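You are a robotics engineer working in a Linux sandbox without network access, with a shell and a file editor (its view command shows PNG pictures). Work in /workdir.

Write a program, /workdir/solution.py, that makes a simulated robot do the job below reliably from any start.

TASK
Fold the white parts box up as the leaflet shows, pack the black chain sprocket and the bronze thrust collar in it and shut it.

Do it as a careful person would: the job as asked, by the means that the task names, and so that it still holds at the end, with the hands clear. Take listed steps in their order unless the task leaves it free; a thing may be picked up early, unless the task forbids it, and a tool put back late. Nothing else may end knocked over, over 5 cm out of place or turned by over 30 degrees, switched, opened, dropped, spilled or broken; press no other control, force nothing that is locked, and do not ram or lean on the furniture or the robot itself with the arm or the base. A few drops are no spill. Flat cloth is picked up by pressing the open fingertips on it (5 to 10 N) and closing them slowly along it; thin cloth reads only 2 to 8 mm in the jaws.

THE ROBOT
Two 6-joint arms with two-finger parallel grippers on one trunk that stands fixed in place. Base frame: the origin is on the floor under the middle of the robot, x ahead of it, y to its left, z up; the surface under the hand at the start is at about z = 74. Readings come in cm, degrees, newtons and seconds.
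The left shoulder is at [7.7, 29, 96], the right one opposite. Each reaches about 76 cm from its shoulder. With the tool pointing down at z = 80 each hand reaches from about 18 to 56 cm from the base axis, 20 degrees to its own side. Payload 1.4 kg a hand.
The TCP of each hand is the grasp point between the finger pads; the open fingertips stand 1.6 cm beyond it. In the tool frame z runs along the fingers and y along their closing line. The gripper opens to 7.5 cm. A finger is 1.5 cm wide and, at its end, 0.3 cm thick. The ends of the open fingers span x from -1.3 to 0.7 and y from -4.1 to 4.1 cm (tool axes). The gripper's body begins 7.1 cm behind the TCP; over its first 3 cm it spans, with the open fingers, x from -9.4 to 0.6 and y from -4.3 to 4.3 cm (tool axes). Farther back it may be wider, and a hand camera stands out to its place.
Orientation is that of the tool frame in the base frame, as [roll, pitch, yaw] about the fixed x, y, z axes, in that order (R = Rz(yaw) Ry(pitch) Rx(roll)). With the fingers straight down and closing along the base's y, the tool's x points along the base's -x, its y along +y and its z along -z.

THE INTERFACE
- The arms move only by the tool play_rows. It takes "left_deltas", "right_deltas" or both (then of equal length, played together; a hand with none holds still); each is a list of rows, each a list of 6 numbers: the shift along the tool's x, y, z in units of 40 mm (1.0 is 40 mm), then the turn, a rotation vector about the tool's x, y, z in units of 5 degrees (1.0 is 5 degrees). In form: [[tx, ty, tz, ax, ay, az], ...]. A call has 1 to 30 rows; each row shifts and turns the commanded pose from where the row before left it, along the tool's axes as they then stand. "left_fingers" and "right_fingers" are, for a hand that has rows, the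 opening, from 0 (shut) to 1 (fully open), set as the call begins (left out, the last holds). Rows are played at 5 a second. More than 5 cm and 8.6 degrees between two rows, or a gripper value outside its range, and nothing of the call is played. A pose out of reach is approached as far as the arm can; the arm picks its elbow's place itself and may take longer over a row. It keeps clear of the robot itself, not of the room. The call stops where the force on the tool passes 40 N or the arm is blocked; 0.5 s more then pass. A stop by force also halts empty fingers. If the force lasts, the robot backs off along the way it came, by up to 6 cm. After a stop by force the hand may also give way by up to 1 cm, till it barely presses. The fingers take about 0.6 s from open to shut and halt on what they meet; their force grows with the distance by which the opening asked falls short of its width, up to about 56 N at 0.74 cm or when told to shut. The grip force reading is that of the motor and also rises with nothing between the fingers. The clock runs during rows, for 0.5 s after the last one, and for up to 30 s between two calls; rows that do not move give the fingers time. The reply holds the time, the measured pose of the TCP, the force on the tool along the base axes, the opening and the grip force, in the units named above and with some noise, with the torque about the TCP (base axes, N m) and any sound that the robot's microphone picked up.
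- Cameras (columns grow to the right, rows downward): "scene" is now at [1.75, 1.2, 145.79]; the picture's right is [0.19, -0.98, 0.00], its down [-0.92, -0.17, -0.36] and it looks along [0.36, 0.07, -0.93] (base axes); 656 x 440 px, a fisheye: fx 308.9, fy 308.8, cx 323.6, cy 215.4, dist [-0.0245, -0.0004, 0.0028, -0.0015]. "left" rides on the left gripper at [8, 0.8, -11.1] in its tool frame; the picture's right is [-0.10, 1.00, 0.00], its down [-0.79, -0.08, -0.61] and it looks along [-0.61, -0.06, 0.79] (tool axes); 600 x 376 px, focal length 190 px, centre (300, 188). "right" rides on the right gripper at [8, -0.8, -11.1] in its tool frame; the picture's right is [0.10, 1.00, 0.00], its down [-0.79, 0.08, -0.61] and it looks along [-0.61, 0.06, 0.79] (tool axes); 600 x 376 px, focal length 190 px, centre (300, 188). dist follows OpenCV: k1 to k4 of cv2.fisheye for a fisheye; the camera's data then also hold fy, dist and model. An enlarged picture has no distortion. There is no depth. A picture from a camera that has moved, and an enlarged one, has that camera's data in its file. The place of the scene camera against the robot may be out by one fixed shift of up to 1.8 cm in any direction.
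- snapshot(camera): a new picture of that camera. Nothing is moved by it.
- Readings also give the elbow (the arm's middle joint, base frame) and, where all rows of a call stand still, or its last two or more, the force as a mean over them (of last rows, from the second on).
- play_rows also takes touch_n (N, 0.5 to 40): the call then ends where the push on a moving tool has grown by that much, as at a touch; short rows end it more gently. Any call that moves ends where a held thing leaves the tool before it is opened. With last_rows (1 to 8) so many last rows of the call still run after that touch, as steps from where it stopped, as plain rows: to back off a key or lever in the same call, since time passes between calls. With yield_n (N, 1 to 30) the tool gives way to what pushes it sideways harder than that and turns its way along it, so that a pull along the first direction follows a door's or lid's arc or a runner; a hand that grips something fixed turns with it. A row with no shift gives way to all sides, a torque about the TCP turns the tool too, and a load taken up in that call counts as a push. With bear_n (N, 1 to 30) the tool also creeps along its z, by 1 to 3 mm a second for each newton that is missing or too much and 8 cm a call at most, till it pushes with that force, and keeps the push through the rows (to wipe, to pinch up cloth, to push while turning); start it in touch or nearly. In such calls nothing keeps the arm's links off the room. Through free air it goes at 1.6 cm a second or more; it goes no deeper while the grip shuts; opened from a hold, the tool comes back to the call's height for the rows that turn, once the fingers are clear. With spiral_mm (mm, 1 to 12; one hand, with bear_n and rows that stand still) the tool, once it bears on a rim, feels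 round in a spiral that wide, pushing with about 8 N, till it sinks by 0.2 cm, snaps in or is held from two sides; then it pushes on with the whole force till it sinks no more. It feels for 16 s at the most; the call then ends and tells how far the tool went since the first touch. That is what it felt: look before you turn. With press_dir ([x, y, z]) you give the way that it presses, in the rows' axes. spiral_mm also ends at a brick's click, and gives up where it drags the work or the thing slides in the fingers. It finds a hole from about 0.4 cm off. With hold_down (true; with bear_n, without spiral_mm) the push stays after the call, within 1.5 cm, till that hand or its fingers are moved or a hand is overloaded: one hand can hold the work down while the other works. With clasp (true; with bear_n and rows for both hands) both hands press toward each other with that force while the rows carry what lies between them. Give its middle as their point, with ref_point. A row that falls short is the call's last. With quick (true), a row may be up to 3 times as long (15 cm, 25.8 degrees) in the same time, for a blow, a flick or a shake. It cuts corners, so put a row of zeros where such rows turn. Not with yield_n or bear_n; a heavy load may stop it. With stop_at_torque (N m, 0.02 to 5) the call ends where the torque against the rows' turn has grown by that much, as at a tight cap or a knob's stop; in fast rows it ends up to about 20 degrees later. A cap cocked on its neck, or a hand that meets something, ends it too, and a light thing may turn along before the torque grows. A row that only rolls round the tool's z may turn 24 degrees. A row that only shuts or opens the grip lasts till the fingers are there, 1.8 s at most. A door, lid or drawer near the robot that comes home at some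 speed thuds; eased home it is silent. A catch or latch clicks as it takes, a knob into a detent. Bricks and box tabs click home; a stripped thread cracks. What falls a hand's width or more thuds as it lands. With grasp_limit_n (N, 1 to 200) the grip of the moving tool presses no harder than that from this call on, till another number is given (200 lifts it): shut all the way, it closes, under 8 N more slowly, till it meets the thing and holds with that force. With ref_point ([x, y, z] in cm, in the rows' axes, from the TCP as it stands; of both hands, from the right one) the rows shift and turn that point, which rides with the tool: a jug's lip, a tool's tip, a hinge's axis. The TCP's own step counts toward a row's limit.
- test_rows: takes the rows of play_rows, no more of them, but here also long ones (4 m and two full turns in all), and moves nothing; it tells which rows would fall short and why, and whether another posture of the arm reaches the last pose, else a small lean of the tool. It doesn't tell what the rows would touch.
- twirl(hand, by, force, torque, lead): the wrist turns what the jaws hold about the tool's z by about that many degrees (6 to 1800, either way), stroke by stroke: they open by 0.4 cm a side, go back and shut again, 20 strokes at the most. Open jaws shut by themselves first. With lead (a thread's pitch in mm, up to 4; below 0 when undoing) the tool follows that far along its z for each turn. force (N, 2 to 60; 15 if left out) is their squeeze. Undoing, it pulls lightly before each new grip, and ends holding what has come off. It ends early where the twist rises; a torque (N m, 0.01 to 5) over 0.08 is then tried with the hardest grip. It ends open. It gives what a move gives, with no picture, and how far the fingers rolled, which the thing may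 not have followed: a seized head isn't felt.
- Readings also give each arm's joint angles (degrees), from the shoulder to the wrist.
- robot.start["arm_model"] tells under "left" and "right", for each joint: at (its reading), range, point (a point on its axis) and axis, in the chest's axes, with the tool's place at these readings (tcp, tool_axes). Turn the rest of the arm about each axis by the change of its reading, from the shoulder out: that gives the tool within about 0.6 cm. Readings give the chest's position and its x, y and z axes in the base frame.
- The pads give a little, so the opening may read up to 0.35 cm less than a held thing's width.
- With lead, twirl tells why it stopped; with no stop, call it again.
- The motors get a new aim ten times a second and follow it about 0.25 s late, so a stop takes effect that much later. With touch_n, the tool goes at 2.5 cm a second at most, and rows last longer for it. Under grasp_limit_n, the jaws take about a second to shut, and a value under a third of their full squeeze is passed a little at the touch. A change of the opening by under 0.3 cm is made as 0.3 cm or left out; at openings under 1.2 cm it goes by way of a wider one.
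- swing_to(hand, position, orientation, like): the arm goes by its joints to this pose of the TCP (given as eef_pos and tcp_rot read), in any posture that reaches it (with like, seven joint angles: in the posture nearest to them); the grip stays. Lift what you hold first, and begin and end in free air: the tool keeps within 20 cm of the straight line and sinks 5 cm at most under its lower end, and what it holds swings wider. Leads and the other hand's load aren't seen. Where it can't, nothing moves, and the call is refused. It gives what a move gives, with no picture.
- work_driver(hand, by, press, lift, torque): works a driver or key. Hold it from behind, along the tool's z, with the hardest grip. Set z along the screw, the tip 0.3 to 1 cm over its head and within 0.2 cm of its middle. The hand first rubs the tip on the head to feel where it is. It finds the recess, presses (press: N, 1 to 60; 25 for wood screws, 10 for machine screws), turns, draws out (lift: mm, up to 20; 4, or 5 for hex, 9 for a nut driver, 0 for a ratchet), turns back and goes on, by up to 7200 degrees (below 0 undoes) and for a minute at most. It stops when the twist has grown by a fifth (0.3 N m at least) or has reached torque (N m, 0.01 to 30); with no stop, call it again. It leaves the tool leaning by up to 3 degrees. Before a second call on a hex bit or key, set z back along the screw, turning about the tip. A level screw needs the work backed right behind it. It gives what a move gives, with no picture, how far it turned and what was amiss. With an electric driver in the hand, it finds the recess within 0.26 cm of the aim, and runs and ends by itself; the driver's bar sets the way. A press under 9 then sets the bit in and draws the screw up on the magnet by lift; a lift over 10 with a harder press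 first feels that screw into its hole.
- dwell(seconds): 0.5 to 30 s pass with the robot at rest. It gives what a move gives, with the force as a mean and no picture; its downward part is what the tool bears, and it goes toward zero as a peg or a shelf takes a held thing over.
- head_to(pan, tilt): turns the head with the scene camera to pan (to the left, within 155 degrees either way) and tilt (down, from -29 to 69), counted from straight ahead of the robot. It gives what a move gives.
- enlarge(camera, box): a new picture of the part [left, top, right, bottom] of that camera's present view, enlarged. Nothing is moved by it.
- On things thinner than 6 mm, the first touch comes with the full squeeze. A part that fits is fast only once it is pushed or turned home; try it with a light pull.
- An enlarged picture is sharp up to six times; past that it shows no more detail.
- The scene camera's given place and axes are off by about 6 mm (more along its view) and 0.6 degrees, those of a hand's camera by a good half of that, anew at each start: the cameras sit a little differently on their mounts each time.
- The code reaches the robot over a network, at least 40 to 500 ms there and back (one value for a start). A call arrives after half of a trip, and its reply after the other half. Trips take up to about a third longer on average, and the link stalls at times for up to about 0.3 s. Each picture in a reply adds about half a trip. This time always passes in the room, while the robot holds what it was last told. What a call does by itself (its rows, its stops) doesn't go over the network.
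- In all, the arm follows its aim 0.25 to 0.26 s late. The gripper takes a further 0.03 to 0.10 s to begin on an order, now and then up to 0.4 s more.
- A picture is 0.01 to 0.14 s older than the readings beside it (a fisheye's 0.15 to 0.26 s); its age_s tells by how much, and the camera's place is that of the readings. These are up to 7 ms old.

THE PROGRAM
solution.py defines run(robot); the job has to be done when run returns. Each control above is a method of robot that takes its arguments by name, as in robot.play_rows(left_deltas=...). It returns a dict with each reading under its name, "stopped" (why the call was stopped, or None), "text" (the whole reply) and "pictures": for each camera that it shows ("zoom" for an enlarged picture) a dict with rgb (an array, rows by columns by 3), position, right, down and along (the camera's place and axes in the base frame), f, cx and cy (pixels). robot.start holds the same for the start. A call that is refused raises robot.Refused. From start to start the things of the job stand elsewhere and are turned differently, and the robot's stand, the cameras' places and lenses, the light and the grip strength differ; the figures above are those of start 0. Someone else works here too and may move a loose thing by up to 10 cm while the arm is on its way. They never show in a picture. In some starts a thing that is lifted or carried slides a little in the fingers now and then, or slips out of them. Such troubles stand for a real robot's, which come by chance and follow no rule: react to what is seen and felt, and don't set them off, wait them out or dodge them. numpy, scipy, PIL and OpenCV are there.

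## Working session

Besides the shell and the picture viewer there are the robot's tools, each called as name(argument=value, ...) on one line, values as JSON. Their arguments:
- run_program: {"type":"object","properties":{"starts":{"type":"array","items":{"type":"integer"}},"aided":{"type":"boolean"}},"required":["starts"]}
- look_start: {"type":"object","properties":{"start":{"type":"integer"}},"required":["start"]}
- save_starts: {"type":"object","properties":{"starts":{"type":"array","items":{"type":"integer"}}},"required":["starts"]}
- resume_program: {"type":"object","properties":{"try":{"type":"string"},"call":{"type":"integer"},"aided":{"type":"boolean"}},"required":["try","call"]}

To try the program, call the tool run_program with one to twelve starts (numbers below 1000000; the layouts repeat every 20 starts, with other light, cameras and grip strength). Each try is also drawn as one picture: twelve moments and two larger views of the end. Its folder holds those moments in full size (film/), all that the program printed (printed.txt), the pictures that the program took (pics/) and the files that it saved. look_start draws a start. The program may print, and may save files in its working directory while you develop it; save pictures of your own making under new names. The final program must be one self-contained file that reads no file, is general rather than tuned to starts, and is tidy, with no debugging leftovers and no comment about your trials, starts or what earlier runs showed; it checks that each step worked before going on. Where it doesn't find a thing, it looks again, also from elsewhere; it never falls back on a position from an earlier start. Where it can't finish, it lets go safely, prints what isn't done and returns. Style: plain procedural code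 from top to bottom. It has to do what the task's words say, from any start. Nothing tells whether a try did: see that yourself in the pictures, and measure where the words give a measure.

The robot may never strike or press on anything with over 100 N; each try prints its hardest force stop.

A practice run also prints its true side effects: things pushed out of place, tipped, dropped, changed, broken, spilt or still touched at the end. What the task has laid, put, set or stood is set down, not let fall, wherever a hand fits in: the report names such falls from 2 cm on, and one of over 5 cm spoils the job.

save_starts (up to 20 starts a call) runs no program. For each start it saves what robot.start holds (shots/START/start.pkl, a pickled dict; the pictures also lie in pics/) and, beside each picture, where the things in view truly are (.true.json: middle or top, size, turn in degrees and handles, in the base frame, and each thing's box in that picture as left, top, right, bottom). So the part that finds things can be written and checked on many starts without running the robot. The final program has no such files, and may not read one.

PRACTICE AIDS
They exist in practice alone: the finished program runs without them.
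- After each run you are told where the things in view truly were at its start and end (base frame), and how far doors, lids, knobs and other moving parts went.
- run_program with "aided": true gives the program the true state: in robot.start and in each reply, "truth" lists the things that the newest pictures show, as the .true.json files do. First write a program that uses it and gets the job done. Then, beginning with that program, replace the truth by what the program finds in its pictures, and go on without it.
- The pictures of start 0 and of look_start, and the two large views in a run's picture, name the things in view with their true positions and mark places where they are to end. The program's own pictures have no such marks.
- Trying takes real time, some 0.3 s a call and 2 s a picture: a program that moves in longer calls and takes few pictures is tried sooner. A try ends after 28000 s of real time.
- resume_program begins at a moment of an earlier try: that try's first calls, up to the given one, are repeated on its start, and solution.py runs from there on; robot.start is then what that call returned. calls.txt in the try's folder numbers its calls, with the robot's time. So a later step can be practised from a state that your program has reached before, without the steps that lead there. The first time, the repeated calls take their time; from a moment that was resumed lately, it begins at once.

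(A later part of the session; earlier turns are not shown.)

```bash
cd /workdir; cat src/a_arm.py src/b_box.py src/c_motion.py
```

```text
"""Folds the white parts box, packs the sprocket and the collar in it and shuts it.

Lengths are in cm. The box frame has its origin on the table under the middle of the
box's floor, u across the box, v towards the lid and w up.
"""
from types import SimpleNamespace

import cv2
import numpy as np
from scipy.ndimage import map_coordinates
from scipy.spatial.transform import Rotation

TABLE = 74.0
HANDS = ("left", "right")
S = SimpleNamespace()  # the robot, its arms and the estimate of the scene


class Failed(Exception):
    """A step that can't be finished."""


# ---------------------------------------------------------------- arm geometry

JOINTS = [0, 1, 3, 4, 5, 6]  # the real joints among the seven that are read
OPEN = 7.5


def spin(axis, angle):
    """Rotation about x, y or z (0, 1, 2) by an angle or an array of angles."""
    R = np.zeros(np.shape(angle) + (3, 3))
    i, j = (axis + 1) % 3, (axis + 2) % 3
    R[..., axis, axis] = 1
    R[..., i, i] = R[..., j, j] = np.cos(angle)
    R[..., j, i] = np.sin(angle)
    R[..., i, j] = -np.sin(angle)
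    return R


def matrix(vector):
    return Rotation.from_rotvec(vector).as_matrix()


def rotvec(R):
    return Rotation.from_matrix(R).as_rotvec()


def norm(vectors):
    return np.linalg.norm(vectors, axis=-1)


def make_arm(start, hand):
    """Link lengths and joint ranges from the robot's own arm model."""
    model = start["arm_model"][hand]
    point, axis = np.array(model["point"])[JOINTS], np.array(model["axis"])[JOINTS]
    at = np.radians(model["at"])[JOINTS]
    wrist = point[5] + (point[4] - point[5]) @ axis[5] * axis[5]
    fore = point[3] - point[2]
    return SimpleNamespace(
        hand=hand,
        sign=axis[0, 2],
        base=np.r_[point[0, :2], point[1, 2]] + np.round(start["chest position"], 1),
        links=np.array([norm((point[1] - point[0])[:2]), norm(point[2] - point[1]),
                        norm(fore), norm(wrist - point[3])]),
        bend=at[1] + at[2] - np.arctan2(norm(fore[:2]), fore[2]),
        wrist=np.array(model["tool_axes"]) @ (wrist - model["tcp"]),
        limits=np.radians(model["range"])[JOINTS])


def forward(arm, q):
    """The joints' points and axes, the TCP and the tool's axes for joint angles q (..., 6)."""
    q1, q2, q3, q4, q5, q6 = np.moveaxis(q, -1, 0)
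    plane = spin(2, arm.sign * q1)
    points = [arm.base + 0 * plane[..., 0]]
    for length, pitch in zip(arm.links, (np.pi / 2, q2, q2 + q3 - arm.bend, q2 + q3 + q4)):
        points.append(points[-1] + length * (plane @ spin(1, pitch))[..., 2])
    pitched = plane @ spin(1, q2 + q3 + q4)
    R = pitched @ spin(0, arm.sign * (q5 - np.pi / 2)) @ spin(2, arm.sign * q6)
    axes = [arm.sign * plane[..., 2], plane[..., 1], plane[..., 1], plane[..., 1],
            arm.sign * pitched[..., 0], arm.sign * R[..., 2]]
    return np.stack(points + points[-1:], -2), np.stack(axes, -2), points[-1] - R @ arm.wrist, R


def inverse(arm, p, R):
    """Joint angles for TCP poses, without regard to the joints' ranges."""
    shoulder, upper, fore, drop = arm.links
    W = p + R @ arm.wrist - arm.base
    azimuth = np.arctan2(W[..., 1], W[..., 0])
    M = spin(2, -azimuth) @ R
    pitch = np.arctan2(M[..., 0, 2], M[..., 2, 2]) % (2 * np.pi)
    r = norm(W[..., :2]) - shoulder - drop * np.sin(pitch)
    z = W[..., 2] - drop * np.cos(pitch)
    elbow = np.arccos(np.clip((r * r + z * z - upper ** 2 - fore ** 2) / (2 * upper * fore), -1, 1))
    q2 = np.arctan2(r, z) - np.arctan2(fore * np.sin(elbow), upper + fore * np.cos(elbow))
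    q3 = elbow + arm.bend
    return np.stack([arm.sign * azimuth, q2, q3, pitch - q2 - q3,
                     np.pi / 2 - arm.sign * np.arcsin(M[..., 1, 2]),
                     arm.sign * np.arctan2(M[..., 1, 0], M[..., 1, 1])], -1)


def slack(arm, q):
    """How far (degrees) the joints are from their stops and the elbow from being stretched."""
    room = np.minimum(q - arm.limits[:, 0], arm.limits[:, 1] - q).min(-1)
    return np.degrees(np.minimum(room, q[..., 2] - arm.bend - 0.25))


def sag(arm, q):
    """By how much the links hang off the motors' angles under their weight."""
    points, axes, p, R = forward(arm, q)
    tool = p + R @ [-4.4, 0, -10]
    loads = np.stack([tool, points[..., 3, :], tool, tool, tool, tool], -2)
    torque = (np.cross(loads - points, [0, 0, -0.01]) * axes).sum(-1)
    return np.radians([0, 3, 0, 8.5, 6, 0]) * torque


def balls(arm, q, opening):
    """Spheres (x, y, z, radius) that fill out the gripper, the wrist and the arm."""
    finger = [(0.05, 0.12, 1.2, 0.45), (0.1, 0.3, -1, 0.6), (-2, 0.3, -1, 0.6), (-0.2, 0.6, -3.5, 0.9),
              (-2.2, 0.6, -3.5, 0.9), (-4.2, 0.6, -3.5, 0.9), (-0.5, 1.2, -6, 1.2), (-3.2, 1.2, -6, 1.2),
              (-5.8, 1.2, -6, 1.2), (-8.4, 1.2, -6.4, 1.2)]
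    tool = [(x, side * (opening / 2 + y), z, r) for x, y, z, r in finger for side in (1, -1)]
    tool += [(x, y, -8.6, 1.5) for x in (-8.2, -5.7, -3.2, -0.7) for y in (-3.4, 0, 3.4)]
    tool += [(-4.4, 0, z, 3.2) for z in (-11, -14, -17)]
    tool = np.array(tool + [(8.7, 0, -12, 1.8), (1.5, 0, -12.3, 0.6), (4.5, 0, -12.3, 0.6)])
    points, axes, p, R = forward(arm, q)
    shoulder, elbow, knuckle, wrist = np.moveaxis(points[..., 1:5, :], -2, 0)
    centres = [wrist - 2.4 * arm.sign * axes[..., 4, :], (wrist + knuckle) / 2]
    centres += [elbow + (knuckle - elbow) * t for t in np.linspace(0, 1, 7)]
    centres += [shoulder + (elbow - shoulder) * t for t in (0.3, 0.5, 0.7, 0.85)]
    centres = np.concatenate([p[..., None, :] + tool[:, :3] @ np.swapaxes(R, -1, -2),
                              np.stack(centres, -2)], -2)
    return centres, np.r_[tool[:, 3], 3.0, 3.0, [3.5] * 11]


# ---------------------------------------------------------------- the blank

HALF_CARD = 0.15


def mirrored(half):
    return half + [(-u, v) for u, v in reversed(half)]


def make_panels():
    """Each panel: its parent, a point on its crease, the way it lies from there, its outline."""
    panels = {
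        "floor": (None, (0, 0), (0, 1), mirrored([(7.65, -7.65), (7.65, 7.65)])),
        "front": ("floor", (0, -7.65), (0, -1), mirrored([(7.82, -13.19), (7.82, -7.65)])),
        "top": ("front", (0, -13.19), (0, -1), mirrored([(7.45, -13.84), (7.45, -13.19)])),
        "inner": ("top", (0, -13.84), (0, -1), mirrored([(7.1, -19.2), (7.42, -13.84)])),
        "back": ("floor", (0, 7.65), (0, 1), mirrored([(7.66, 7.65), (7.66, 13.14)])),
        "lid": ("back", (0, 13.14), (0, 1), mirrored([(7.25, 13.14), (7.25, 27.49)])),
        "flap": ("lid", (0, 27.49), (0, 1), mirrored([(6.76, 27.49), (5.56, 32.2)]))}
    side = [(7.65, -7.35), (13.17, -7.35), (13.17, 7.35), (7.65, 7.35)]
    ear = [(8.0, 7.35), (12.98, 7.35), (12.98, 11.33), (11.98, 13.35), (8.0, 13.35)]
    wing = [(7.22, 13.84), (8.14, 14.04), (9.23, 14.77), (10.57, 16.43), (11.9, 19.0), (11.9, 25.05),
            (7.22, 26.89)]
    for s in (-1, 1):
        panels["side", s] = ("floor", (s * 7.65, 0), (s, 0), np.array(side)[::s] * (s, 1))
        panels["wing", s] = ("lid", (s * 7.22, 0), (s, 0), np.array(wing)[::s] * (s, 1))
        for t in (-1, 1):
            panels["ear", s, t] = (("side", s), (0, t * 7.35), (0, t), np.array(ear)[::s * t] * (s, t))
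    return panels


PANELS = make_panels()
NAMES = list(PANELS)


def lineage(name):
    return [] if name is None else [name] + lineage(PANELS[name][0])


MOVES = np.array([[crease in lineage(name) for crease in NAMES] for name in NAMES])


def cut_edges(step=0.5):
    """Points along the panels' free edges, their outward normals and their panels."""
    points, normals, owners = [], [], []
    for k, (name, (_, _, _, outline)) in enumerate(PANELS.items()):
        creases = [PANELS[other][1:3] for other in NAMES[1:] if name in (other, PANELS[other][0])]
        for a, b in zip(np.array(outline), np.roll(outline, -1, axis=0)):
            length = norm(b - a)
            if length < 1 or any(max(abs((a - at) @ out), abs((b - at) @ out)) < 0.1 for at, out in creases):
                continue
            count = int(length / step)
            for t in (np.arange(count) + 0.8) / (count + 0.6):
                u, v = a + (b - a) * t
                tab = name == "inner" and v < -19.19 and 2.2 < abs(u) < 6.1
                if not tab or 2.8 < abs(u) < 5.5:
                    points.append([u, v - 0.3 * tab, 0])
                    normals.append([(b - a)[1] / length, (a - b)[0] / length, 0])
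                    owners.append(k)
    return np.array(points), np.array(normals), np.array(owners)


EDGE, EDGE_OUT, EDGE_PANEL = cut_edges()

# The estimate: the box's x, y and yaw, its creases' angles, each arm's joint offsets and camera
# mount, the scene camera's mount, and the play of the joints in the newest picture.
POSE = slice(0, 3)
CREASES = slice(3, 17)
MOUNT = {"left": slice(17, 29), "right": slice(29, 41), "scene": slice(41, 47)}
PLAY = slice(47, 53)
SLOT = {name: 2 + k for k, name in enumerate(NAMES)}


def angle(name):
    return np.degrees(S.x[SLOT[name]])


def panel_frames(x):
    """For each panel, the rotation and shift from the flat blank to the room, and its crease."""
    turns, shifts = [spin(2, x[2])], [np.array([x[0], x[1], TABLE + HALF_CARD])]
    axes, pivots = [np.array([0, 0, 1.0])], [shifts[0]]
    for name in NAMES[1:]:
        parent, at, out, _ = PANELS[name]
        R, t = turns[NAMES.index(parent)], shifts[NAMES.index(parent)]
        at, axis = np.array([*at, 0]), np.array([out[1], -out[0], 0.0])
        fold = spin(int(out[0] != 0), x[SLOT[name]] * axis.sum())
        turns.append(R @ fold)
        shifts.append(t + R @ (at - fold @ at))
        axes.append(R @ axis)
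        pivots.append(t + R @ at)
    return np.array(turns), np.array(shifts), np.array(axes), np.array(pivots)


# ---------------------------------------------------------------- moving the arms

LAG_UP = np.radians([0.42, 1.12, 0.85, 1.25, 1.1, 0.9])  # how far friction makes the joints trail
LAG_DOWN = np.radians([0.45, 1.45, 1.05, 1.3, 1.1, 1.0])
BACKLASH = np.array([0.42, 0.08, 0.04, 0.03, 0.13, 0.07])  # the links trail by this share of it again
STIFFNESS = np.array([70, 80, 80, 10, 10, 10]) * 100.0  # N cm per radian
DOWN = np.diag([-1.0, 1, -1])
TIP = np.array([0.05, 0, 1.6])  # between the fingertips, in the tool frame


def other(arm):
    return S.arms[HANDS[arm.hand == "left"]]


def read(reply):
    """Takes in the readings of a reply."""
    for hand, arm in S.arms.items():
        R = Rotation.from_euler("xyz", reply[hand + "_tcp_rot"], degrees=True).as_matrix()
        arm.q = inverse(arm, np.array(reply[hand + "_eef_pos"]), R)
        arm.opening, arm.felt = reply[hand + "_opening"], np.array(reply[hand + "_force"])
        if reply["stopped"] or not hasattr(arm, "sent"):
            arm.sent = arm.aim = arm.q
            arm.lag, arm.trim, arm.force = np.zeros(6), np.zeros(6), np.zeros(3)
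    return reply


def to_room(points, R):
    """Poses in the box frame as poses in the room."""
    turn = spin(2, S.x[2])
    return np.array(points, float) @ turn.T + [S.x[0], S.x[1], TABLE], turn @ R


def aims_for(arm, points, R, at=TIP):
    """The joint readings at which the tool's point `at` truly is at these poses in the room."""
    q = inverse(arm, points - R @ at, R)
    return q - S.x[MOUNT[arm.hand]][:6] - sag(arm, q)


def pose_at(arm, aim, at=TIP):
    _, _, p, R = forward(arm, link_angles(arm, aim, 0, S.x))
    return p + R @ at, R


def where(arm, at=TIP):
    """Where a point of the tool is now, in the box frame."""
    _, _, p, R = forward(arm, link_angles(arm, arm.q, arm.sent - arm.q, S.x))
    return (p + R @ at - [S.x[0], S.x[1], TABLE]) @ spin(2, S.x[2])


def straight(start, poses, speed, turn_speed):
    """A pose for each row along straight lines from start through these poses."""
    points, turns = [], []
    for (p0, R0), (p1, R1) in zip([start] + poses, poses):
        turn = rotvec(R0.T @ R1)
        count = int(max(norm(p1 - p0) / speed, np.degrees(norm(turn)) / turn_speed) * 5) + 1
        shares = np.arange(1, count + 1)[:, None] / count
        points.append(p0 + (p1 - p0) * shares)
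        turns.append(R0 @ matrix(turn * shares))
    return np.concatenate(points), np.concatenate(turns)


def play(arm, aims, opening=None, force=None, at=TIP, **options):
    """Runs the joints through these aims, leading them by their lag and by the force to be given."""
    if slack(arm, np.array(aims)).min() < -2:
        raise Failed(f"a pose is out of the {arm.hand} arm's reach")
    start_force = arm.force
    arm.force = start_force if force is None else spin(2, S.x[2]) @ force
    rows, (_, _, p0, R0) = [], forward(arm, arm.sent)
    for k, aim in enumerate(aims):
        points, axes, p, R = forward(arm, aim)
        push = start_force + (arm.force - start_force) * (k + 1) / len(aims)
        give = np.cross(axes, p + R @ at - points) @ push / STIFFNESS
        arm.lag = np.clip(arm.lag + 12 * (aim - arm.aim), -LAG_DOWN, LAG_UP)
        arm.trim = arm.trim * np.exp(-2 * norm(aim - arm.aim))
        arm.aim, arm.sent = aim, np.clip(aim + arm.lag * (1 + BACKLASH) + arm.trim + give, *arm.limits.T)
        for p1, R1 in zip(*straight((p0, R0), [forward(arm, arm.sent)[2:]], 24, 42)):
            rows.append(np.r_[(p1 - p0) @ R0 / 4, np.degrees(rotvec(R0.T @ R1)) / 5].tolist())
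            p0, R0 = p1, R1
    if opening is not None:
        options[arm.hand + "_fingers"] = float(np.clip(opening / OPEN, 0, 1))
    for k in range(0, len(rows), 30):
        reply = read(S.robot.play_rows(**{arm.hand + "_deltas": rows[k:k + 30]}, **options))
        if reply["stopped"]:
            return False
    return True


def move(arm, poses, at=TIP, speed=8, turn_speed=30, rows=0, **options):
    """Takes the tool's point `at` through poses of the box frame, in at least so many rows."""
    way = straight(pose_at(arm, arm.aim, at), [to_room(*pose) for pose in poses], speed, turn_speed)
    aims = list(aims_for(arm, *way, at))
    return play(arm, aims + aims[-1:] * max(1, int(rows) - len(aims)), at=at, **options)


def settle(arm, tolerance=0.12):
    """In free air, works off what friction has left between the tool and its aim."""
    for _ in range(4):
        aim = arm.aim + BACKLASH * np.clip(arm.sent - arm.q, -0.03, 0.03)
        (p0, R0), (p1, R1) = pose_at(arm, arm.q), pose_at(arm, aim)
        if norm(p1 - p0) < tolerance and norm(rotvec(R0.T @ R1)) < 0.012:
            return
        miss = np.where(abs(aim - arm.q) > 0.0015, aim - arm.q, 0)
        lag = np.select([miss > 0, miss < 0], [LAG_UP, -LAG_DOWN], arm.lag)
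        arm.trim, arm.lag = arm.trim + np.clip(miss, -0.01, 0.01) * (lag == arm.lag), lag
        play(arm, [arm.aim] * 2)


def swing(arm, aim):
    """Goes there by the robot's own means, which also sets the commanded pose anew."""
    _, _, p, R = forward(arm, aim)
    read(S.robot.swing_to(hand=arm.hand, position=p.tolist(), like=np.insert(np.degrees(aim), 2, 0).tolist(),
                          orientation=Rotation.from_matrix(R).as_euler("xyz", degrees=True).tolist()))
    arm.sent, arm.aim, arm.trim, arm.force = aim, arm.q, np.zeros(6), np.zeros(3)
    arm.lag = np.clip(aim - arm.q, -LAG_DOWN, LAG_UP)


def glide(arm, aim, **options):
    """Goes there through free air, all joints turning evenly."""
    distance = norm(forward(arm, aim)[2] - forward(arm, arm.aim)[2])
    count = int(max(distance / 4, np.degrees(abs(aim - arm.aim).max()) / 7)) + 1
    return play(arm, list(np.linspace(arm.aim, aim, count + 1)[1:]) + [aim], force=np.zeros(3), **options)


def pointing(heading, lean=0, towards=0):
    """The tool pointing down, its camera towards heading, its top leaning that way (degrees)."""
    axis = spin(2, np.radians(towards))[:, 1]
    return matrix(axis * np.radians(lean)) @ spin(2, np.radians(heading + 180)) @ DOWN


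def rise(arm, height):
    """Lifts the fingertips straight up to that height over the table, if they are lower."""
    point, R = pose_at(arm, arm.aim)
    if point[2] < TABLE + height - 0.5:
        way = straight((point, R), [(np.r_[point[:2], TABLE + height], R)], 12, 30)
        play(arm, list(aims_for(arm, *way)), force=np.zeros(3))


def parked(arm, wrist):
    """The joints with the hand out of the way at its own side, the last one at this angle."""
    return np.r_[inverse(arm, np.array([27, -38 * arm.sign, 99.0]), DOWN)[:5], wrist]


def park(arm):
    if norm(parked(arm, arm.aim[5]) - arm.aim) > 0.1:
        rise(arm, S.safe_height)
        glide(arm, parked(arm, arm.aim[5]))


def travel(arm, point, R, opening, alone=True):
    """Takes a hand over the box's walls to a pose above them."""
    goal = aims_for(arm, *to_room(point, R))
    if alone:
        park(other(arm))
    elif abs(goal[5] - arm.aim[5]) > 0.5:
        glide(arm, parked(arm, goal[5]))
    if norm(pose_at(arm, goal)[0] - pose_at(arm, arm.aim)[0]) > 7 or norm(goal - arm.aim) > 0.5:
        rise(arm, S.safe_height)
    glide(arm, goal, opening=opening)
```

```bash
cd /workdir; cat src/d_vision.py src/e_plan.py src/f_look.py
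```

```text
# ---------------------------------------------------------------- seeing the box

def make_view(name, picture):
    """A picture, its camera's data and the state of the arms as it was taken."""
    return SimpleNamespace(
        name=name, rgb=picture["rgb"], dist=picture.get("dist"),
        white=cv2.GaussianBlur(picture["rgb"].min(2).astype(np.float32), (0, 0), 0.6),
        f=np.array([picture["f"], picture.get("fy", picture["f"])]),
        centre=np.array([picture["cx"], picture["cy"]]) - 0.5,
        p=np.array(picture["position"], float),
        R=Rotation.from_matrix(np.array([picture[k] for k in ("right", "down", "along")]).T).as_matrix(),
        arms={arm.hand: (arm.q, arm.sent - arm.q, arm.opening) for arm in S.arms.values()})


def link_angles(arm, q, pull, x):
    """Where the links truly are when the motors read q and are pulled that far further."""
    return q + x[MOUNT[arm.hand]][:6] + sag(arm, q) - BACKLASH * np.clip(pull, -0.03, 0.03)


def turning(axes, pivots):
    """Twists (turn, then shift of the origin) of rotations about these lines."""
    return np.c_[axes, np.cross(pivots, axes)]


def shifting(axes):
    return np.c_[0 * axes, axes]


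def camera_pose(view, x):
    """The camera's true place and axes, and how each entry of the estimate would move it."""
    twists, mount = np.zeros((len(x), 6)), x[MOUNT[view.name]][-6:]
    if view.name == "scene":
        eye, axes, frame = view.p + mount[:3], matrix(mount[3:]) @ view.R, np.eye(3)
        twists[PLAY] = np.r_[shifting(frame) * 5, turning(frame, eye) * 0.05]
    else:
        arm, (q, pull, _) = S.arms[view.name], view.arms[view.name]
        _, _, p, R = forward(arm, q)
        points, joint_axes, tcp, frame = forward(arm, link_angles(arm, q, pull, x) + x[PLAY])
        eye = tcp + frame @ ((view.p - p) @ R + mount[:3])
        axes = frame @ matrix(mount[3:]) @ R.T @ view.R
        twists[PLAY] = twists[MOUNT[view.name]][:6] = turning(joint_axes, points)
    twists[MOUNT[view.name]][-6:] = np.r_[shifting(frame.T), turning(frame.T, eye)]
    return eye, axes, twists


def project(view, eye, axes, points):
    x, y, z = np.moveaxis((points - eye) @ axes, -1, 0)
    if view.dist is None:
        scale = 1 / np.maximum(z, 0.1)
    else:
        r = np.maximum(np.hypot(x, y), 1e-9)
        t = np.arctan2(r, z)
        scale = t * np.polyval([*view.dist[::-1], 1], t * t) / r
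    return np.stack([x * scale, y * scale], -1) * view.f + view.centre


def sample(image, pixels):
    return map_coordinates(image, [pixels[..., 1], pixels[..., 0]], order=1, mode="nearest")


def in_plain_view(view, x, eye, points, pixels):
    """Which points lie in the picture and are hidden by neither arm."""
    height, width = view.white.shape
    free = np.all((pixels > 4) & (pixels < [width - 5, height - 5]), -1) & ~behind_fingers(view, pixels)
    rays = (points - eye) / norm(points - eye)[..., None]
    for hand, (q, pull, opening) in view.arms.items():
        if hand != view.name:
            centres, radii = balls(S.arms[hand], link_angles(S.arms[hand], q, pull, x), opening)
            along = np.clip(rays @ (centres - eye).T, 0, norm(points - eye)[..., None])
            free &= np.all(norm(centres - eye) ** 2 - along ** 2 > (radii + 0.8) ** 2, -1)
    return free


def behind_fingers(view, pixels):
    """Which pixels of a hand's camera its own gripper may fill."""
    rows, across = pixels[..., 1], abs(pixels[..., 0] - 300)
    if view.name == "scene":
        return np.zeros(rows.shape, bool)
    half_width = np.interp(rows, [150, 200, 240, 275, 376], [12, 38, 70, 125, 135])
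    return (rows > 150) & (across < half_width + 9 * view.arms[view.name][2])


def panels_on_rays(frames, eye, points, owners, margin):
    """Whether another panel lies before, or behind, each point as seen from the eye."""
    before, behind = np.zeros((2, len(points)), bool)
    for k, (R, t) in enumerate(zip(*frames[:2])):
        start, rays = (eye - t) @ R, (points - eye) @ R
        reach = -start[2] / np.where(abs(rays[:, 2]) < 1e-6, 1e-6, rays[:, 2])
        outline = np.array(PANELS[NAMES[k]][3])
        sides = np.roll(outline, -1, axis=0) - outline
        outward = sides[:, ::-1] * [1, -1] / norm(sides)[:, None]
        beyond = (start + rays * reach[:, None])[:, :2] @ outward.T - (outline * outward).sum(1)
        hit = (beyond.max(1) < margin) & (owners != k) & (reach > 0)
        before |= hit & (reach < 1)
        behind |= hit & (reach >= 1)
    return before, behind


def edges_in_view(view, x, doubtful=()):
    """The rims of the white faces that should stand out, but for those that doubtful creases move."""
    frames, (eye, axes, twists) = panel_frames(x), camera_pose(view, x)
    R = frames[0][EDGE_PANEL]
    points = np.einsum("nij,nj->ni", R, EDGE) + frames[1][EDGE_PANEL]
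    outward = np.einsum("nij,nj->ni", R, EDGE_OUT)
    distance = norm(eye - points)
    to_eye = (eye - points) / distance[:, None]
    facing = (to_eye * R[:, :, 2]).sum(1)
    face = R[:, :, 2] * np.sign(facing)[:, None]
    points = points + HALF_CARD * face
    pixels = project(view, eye, axes, points)
    slopes = np.stack([project(view, eye, axes, points + 0.01 * e) - pixels for e in np.eye(3)], -1) * 100
    along = np.einsum("nij,nj->ni", slopes, np.cross(face, outward))
    across = along[:, ::-1] * [1, -1] / (norm(along)[:, None] + 1e-9)
    across *= np.sign(np.einsum("ni,nij,nj->n", across, slopes, outward))[:, None]
    gradient = np.einsum("ni,nij->nj", across, slopes)
    cut_width = -2 * HALF_CARD * (gradient * face).sum(1)
    outside = points + 2.5 * gradient / (norm(gradient)[:, None] ** 2 + 1e-9)
    hidden = panels_on_rays(frames, eye, points, EDGE_PANEL, 0.15)[0]
    covered, backed = panels_on_rays(frames, eye, outside, EDGE_PANEL, 0.15)
    on_table = eye[0] + to_eye[:, 0] * (eye[2] - TABLE) / -np.maximum(to_eye[:, 2], 0.01) > S.table_edge + 0.5
    clear = (abs(facing) > 0.15) & ~hidden & ~covered & ~MOVES[:, [NAMES.index(n) for n in doubtful]].any(1)[EDGE_PANEL]
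    outline = clear & ~backed & on_table
    seen = (outline | clear & backed & (cut_width > 1.2)) & ((points - eye) @ axes[:, 2] > 2)
    seen &= in_plain_view(view, x, eye, points, pixels)
    box = np.zeros_like(twists)
    box[:2], box[2:17] = shifting(np.eye(3)[:2]), turning(*frames[2:])
    wrench = np.c_[np.cross(points, gradient), gradient]
    jacobian = wrench @ (box - twists).T
    jacobian[:, CREASES] *= MOVES[EDGE_PANEL, 1:]
    return SimpleNamespace(seen=seen, outline=outline, points=points, outward=outward, pixels=pixels,
                           across=across, jacobian=jacobian)


def find_steps(view, pixels, across, reach):
    """The offset and height of the best step from white to dark within reach of each pixel."""
    half = max(2, int(reach / 2))
    offsets = np.arange(-2 * reach - half, 2 * reach + half + 1) * 0.5
    profiles = sample(view.white, pixels[:, None] + across[:, None] * offsets[:, None])
    kernel = np.r_[np.ones(half), 0, -np.ones(half)] / half
    steps = np.lib.stride_tricks.sliding_window_view(profiles, len(kernel), axis=1) @ kernel
    offsets = offsets[half:-half]
    best = np.clip((steps * (1 - 0.3 * (offsets / reach) ** 2)).argmax(1), 1, len(offsets) - 2)
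    low, peak, high = (steps[np.arange(len(best)), best + k] for k in (-1, 0, 1))
    return offsets[best] + np.clip(0.25 * (low - high) / np.minimum(low - 2 * peak + high, -1e-6), -0.5, 0.5), peak


def fit(view, x, prior, covariance, reaches, doubtful=()):
    """Moves the estimate x until the edges lie on the picture's. Also tells which of them do."""
    trust = np.linalg.inv(covariance)
    for reach in reaches:
        edges = edges_in_view(view, x, doubtful)
        offset, height = find_steps(view, edges.pixels, edges.across, reach)
        found = edges.seen & (height > 8)
        J, change = edges.jacobian, np.zeros(len(x))
        for scale in np.maximum(0.5, reach * 0.5 * 0.7 ** np.arange(5)):
            weight = 0.15 * found / (1 + ((offset - J @ change) / scale) ** 2) ** 2 / scale ** 2
            information = (J.T * weight) @ J + trust
            change = np.linalg.solve(information, (J.T * weight) @ offset + trust @ (prior - x))
        x = x + change
    return x, np.linalg.inv(information), edges.seen, found & (abs(offset - J @ change) < 1)


def start_estimate(x, y, yaw):
    hand = np.r_[np.radians([2, 2, 2, 2.5, 2.5, 2.5]), 0.35, 0.3, 0.4, np.radians([0.4] * 3)]
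    S.x = np.r_[x, y, yaw, np.zeros(50)]
    S.cov = np.diag(np.r_[2, 2, 0.05, [0.002] * 14, hand, hand, [1.2] * 3, [0.012] * 3, [1] * 6] ** 2)


def loosen(slots, spread):
    """Makes the estimate that much less sure of these entries."""
    S.cov[slots, slots] += np.diag(np.broadcast_to(np.square(spread), np.shape(S.x[slots])))


def fingertip_pixel(view, expected):
    """The apex of the dark finger that points up the picture near this pixel, or None."""
    corner = np.round(expected).astype(int) - 16
    patch = view.rgb[corner[1]:corner[1] + 36, corner[0]:corner[0] + 33, 0].astype(np.float32)
    patch = cv2.GaussianBlur(cv2.resize(patch, None, fx=4, fy=4, interpolation=cv2.INTER_CUBIC), (0, 0), 2)
    finger, ground = np.percentile(patch[-8:], 10), np.median(patch)
    labels = cv2.connectedComponents((patch < (finger + ground) / 2).astype(np.uint8))[1]
    rows, columns = np.nonzero(labels == labels[-1, patch[-1].argmin()])
    if ground < 1.6 * finger or rows.min() < 4 or np.sum(rows == rows.min() + 12) > 28:
        return None
    return corner + (np.array([columns[rows < rows.min() + 5].mean(), rows.min() - 0.5]) - 1.5) / 4


def fit_fingertips(view):
    """Places a hand's camera against its own fingertips."""
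    arm, slots = S.arms[view.name], np.r_[MOUNT[view.name]][6:]
    _, _, p, R = forward(arm, link_angles(arm, *view.arms[arm.hand][:2], S.x) + S.x[PLAY])
    for side in (-1, 1):
        tip = p + R @ (APEX * [1, side, 1] + [0, side * arm.opening / 2, 0])
        expected, *moved = [project(view, *camera_pose(view, x)[:2], tip)
                            for x in [S.x, *(S.x + 1e-4 * np.eye(len(S.x))[slots])]]
        found = fingertip_pixel(view, expected)
        if found is not None:
            J = np.zeros((2, len(S.x)))
            J[:, slots] = (moved - expected).T / 1e-4
            gain = S.cov @ J.T @ np.linalg.inv(J @ S.cov @ J.T + 0.4 ** 2 * np.eye(2))
            S.x, S.cov = S.x + gain @ (found - expected), S.cov - gain @ J @ S.cov


APEX = np.array([0.6, 0.15, 1.6])


def search_pose(view, x, shift, turn, step, doubtful=()):
    """Tries the box in all places this near to x; gives the one where its outline shows best."""
    edges, (eye, axes, _) = edges_in_view(view, x, doubtful), camera_pose(view, x)
    rim, outward = edges.points[edges.outline][::2] - [*x[:2], 0], edges.outward[edges.outline][::2]
    rows, columns = np.indices(view.white.shape)
    light = np.pad(np.log(view.white + 5), 1, constant_values=np.nan)
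    light[1:-1, 1:-1][behind_fingers(view, np.stack([columns, rows], -1))] = np.nan
    steps = np.arange(-(shift // step), shift // step + 1) * step
    places = np.stack(np.meshgrid(steps, steps, [0]), -1).reshape(-1, 1, 3)
    best, pose = -np.inf, x[POSE]
    for yaw in np.arange(-(turn // (3 * step)), turn // (3 * step) + 1) * 3 * step:
        sides = []
        for side in (-0.8, 0.8):
            points = (rim + side * step * outward) @ spin(2, np.radians(yaw)).T + places + [*x[:2], 0]
            pixels = np.clip(project(view, eye, axes, points) + 1.5, 0, np.array(light.shape[::-1]) - 1).astype(int)
            sides.append(light[pixels[..., 1], pixels[..., 0]])
        score = np.nansum(np.clip(sides[0] - sides[1], -0.2, 0.4) - 0.1, 1) - 0.05 * norm(places[:, 0])
        if score.max() - 0.01 * abs(yaw) > best:
            best, pose = score.max() - 0.01 * abs(yaw), x[POSE] + places[score.argmax(), 0] + [0, 0, np.radians(yaw)]
    return np.r_[pose, x[3:]]


def search_angle(view, x, name, low, high):
    """Tries a crease at all angles in this range; gives the one where the edges show best."""
    trials, scores = np.tile(x, (int((high - low) / 3) + 1, 1)), []
    trials[:, SLOT[name]] = np.radians(np.linspace(low, high, len(trials)))
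    for trial in trials:
        edges = edges_in_view(view, trial)
        offset, height = find_steps(view, edges.pixels, edges.across, 3)
        scores.append(np.sum((np.clip(height / 12, 0, 1) * np.exp(-(offset / 2.5) ** 2) - 0.4)[edges.seen]))
    return trials[np.argmax(scores - 1.5 * abs(trials - x).sum(1))]


def forget(slots, spread):
    S.cov[slots] = S.cov[:, slots] = 0
    loosen(slots, spread)


def see(view, creases):
    """Updates the estimate from a picture; creases gives ranges for those whose angles are in doubt."""
    S.x[PLAY] = 0
    forget(PLAY, np.radians([0.1, 0.1, 0.1, 0.25, 0.25, 0.25]))
    x, prior = S.x.copy(), S.x.copy()
    if S.cov[0, 0] > 0.5:
        x = search_pose(view, x, min(3, 2 * S.cov[0, 0] ** 0.5), 100 * S.cov[2, 2] ** 0.5, 0.5, creases)
    x = fit(view, x, prior, S.cov, (9, 5, 3), creases)[0]
    for name, (low, high) in creases.items():
        x = search_angle(view, x, name, low, high)
        prior[SLOT[name]] = x[SLOT[name]]
        forget(slice(SLOT[name], SLOT[name] + 1), 0.1)
    x, cov, seen, good = fit(view, x, prior, S.cov, (4, 3, 2))
    if good.sum() < max(20, 0.6 * seen.sum()):
        return False
    S.x, S.cov, S.good, S.share = x, cov, good, good.sum() / seen.sum()
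    return True


# ---------------------------------------------------------------- placing the box within the arms' reach

def room_gap(points):
    """Distance from the robot's own base plate and from the leaflet."""
    plate = np.stack([points[..., 0] - 17, points[..., 2] - 86.5], -1)
    plate = norm(np.maximum(plate, 0)) + np.minimum(plate.max(-1), 0)
    along, behind, up = np.moveaxis((points - S.leaflet.foot) @ S.leaflet.axes, -1, 0)
    return np.minimum(plate, np.maximum(np.maximum(-behind, abs(along) - S.leaflet.half_width), up - 32) - 0.7)


def margins(way, boxes):
    """How easily (1 is enough) the arms take a way's poses with the box in each of these places."""
    turn, shift = spin(2, boxes[:, None, 2]), np.c_[boxes[:, :2], np.full(len(boxes), TABLE)][:, None]
    aims = []
    for arm, poses, _ in way.poses:
        points, R = map(np.array, zip(*poses))
        aims.append(aims_for(arm, (turn @ points[..., None])[..., 0] + shift, turn @ R))
    margin = np.min([slack(arm, q).min(1) / 4 for (arm, _, _), q in zip(way.poses, aims)], 0)
    for group in np.array_split(np.nonzero(margin > 0)[0], len(boxes) // 100 + 1):
        if not len(group):
            continue
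        bodies = [balls(arm, q[group], opening) for (arm, _, opening), q in zip(way.poses, aims)]
        gaps = [(room_gap(centres) - radii).min((1, 2)) for centres, radii in bodies]
        if len(bodies) == 2:
            (a, radii), (b, _) = bodies
            gaps.append((norm(a[:, :, :, None] - b[:, :, None]) - radii[:, None] - radii).min((1, 2, 3)) - 4.5)
        margin[group] = np.minimum(margin[group], np.min(gaps, 0))
    return margin


def blank_margins(boxes):
    """How well (1 is enough) the blank lies on the table and clear of other things in these places."""
    turns, shifts = panel_frames(np.r_[0, 0, 0, S.x[3:]])[:2]
    rim = (np.einsum("nij,nj->ni", turns[EDGE_PANEL], EDGE) + shifts[EDGE_PANEL])[::4]
    points = (spin(2, boxes[:, None, 2]) @ rim[..., None])[..., 0] + np.c_[boxes[:, :2], 0 * boxes[:, 0]][:, None]
    gaps = [room_gap(points + [1.5, 0, 0] * (points[..., :1] < 25)).min(1), boxes[:, 0] - S.table_edge - 5]
    gaps += [norm(points[..., :2] - part.place).min(1) - 4 for part in S.parts if not part.packed]
    return np.min(gaps, 0)


def ways_to_drag():
    return [SimpleNamespace(arm=arm, R=R, poses=[(arm, [([0, 0, 0], R), ([0, 0, 9], R)], OPEN)])
            for arm in S.arms.values() for R in map(pointing, (0, 90, 180, 270))]


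def drag(way, goal):
    """Slides the blank there with the open fingertips pressed on its floor."""
    arm, press = way.arm, 9
    travel(arm, [0, 0, 9], way.R, OPEN)
    look(arm)
    move(arm, [([0, 0, 1.2], way.R)])
    move(arm, [([0, 0, 0.3], way.R)], speed=3, force=[0, 0, -press], rows=3)
    shift = np.r_[goal[:2] - S.x[:2], 0]
    arm.force = 0.6 * press * shift / max(norm(shift), 3) - [0, 0, press]
    S.x[POSE] = goal
    move(arm, [([0, 0, 0.3], way.R)], turn_speed=15)
    move(arm, [([0, 0, 0.3], way.R)], force=[0, 0, -press], rows=2)
    S.x[:2] += spin(2, S.x[2])[:2, :2] @ where(arm)[:2]
    move(arm, [([0, 0, 0.6], way.R)], force=[0, 0, 0], rows=2)
    move(arm, [([0, 0, 9], way.R)])
    forget(POSE, [1.5, 1.5, 0.1])
    look(arm)


def station(ways):
    """The best of these ways to do a step, after sliding the box to where there is a good one."""
    for attempt in range(6):
        here = S.x[None, POSE]
        ease = [margins(way, here)[0] for way in ways]
        if max(ease) > (1 if attempt < 2 else 0.5):
            return ways[np.argmax(ease)]
        boxes = np.stack(np.meshgrid(np.arange(26, 47, 1.5), np.arange(-12, 36, 3.0),
                                     S.x[2] + np.radians(np.arange(-48, 49, 8))), -1).reshape(-1, 3)
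        boxes = boxes[(blank_margins(boxes) > 0.7) & (blank_margins((boxes + here) / 2) > min(0, *blank_margins(here)))]
        drags = ways_to_drag()
        reach = np.array([np.minimum(margins(way, boxes), margins(way, here)) for way in drags])
        score = 100 * (reach.max(0) > 0.7) - 0.025 * norm(boxes[:, :2] - here[:, :2]) - 1.5 * abs(boxes[:, 2] - here[:, 2])
        suited = reach.max(0) > 0.7
        for step, weight in zip([ways] + S.next_steps, (1, 0.5, 0.5, 0.5, 0.5)):
            ease = np.max([margins(way, boxes[suited]) for way in step], 0)
            score[suited] += weight * np.clip(ease, -10 * (step is ways), 2.5)
            suited[suited] = ease > 1.5
        drag(drags[reach[:, score.argmax()].argmax()], boxes[score.argmax()])
    raise Failed("the box can't be brought within reach")


def look(arm, creases=None):
    """Finds the box in a new picture of this hand's camera."""
    view = make_view(arm.hand, S.robot.snapshot(camera=arm.hand)["pictures"][arm.hand])
    if not see(view, creases or {}):
        raise Failed("the box isn't seen")
```

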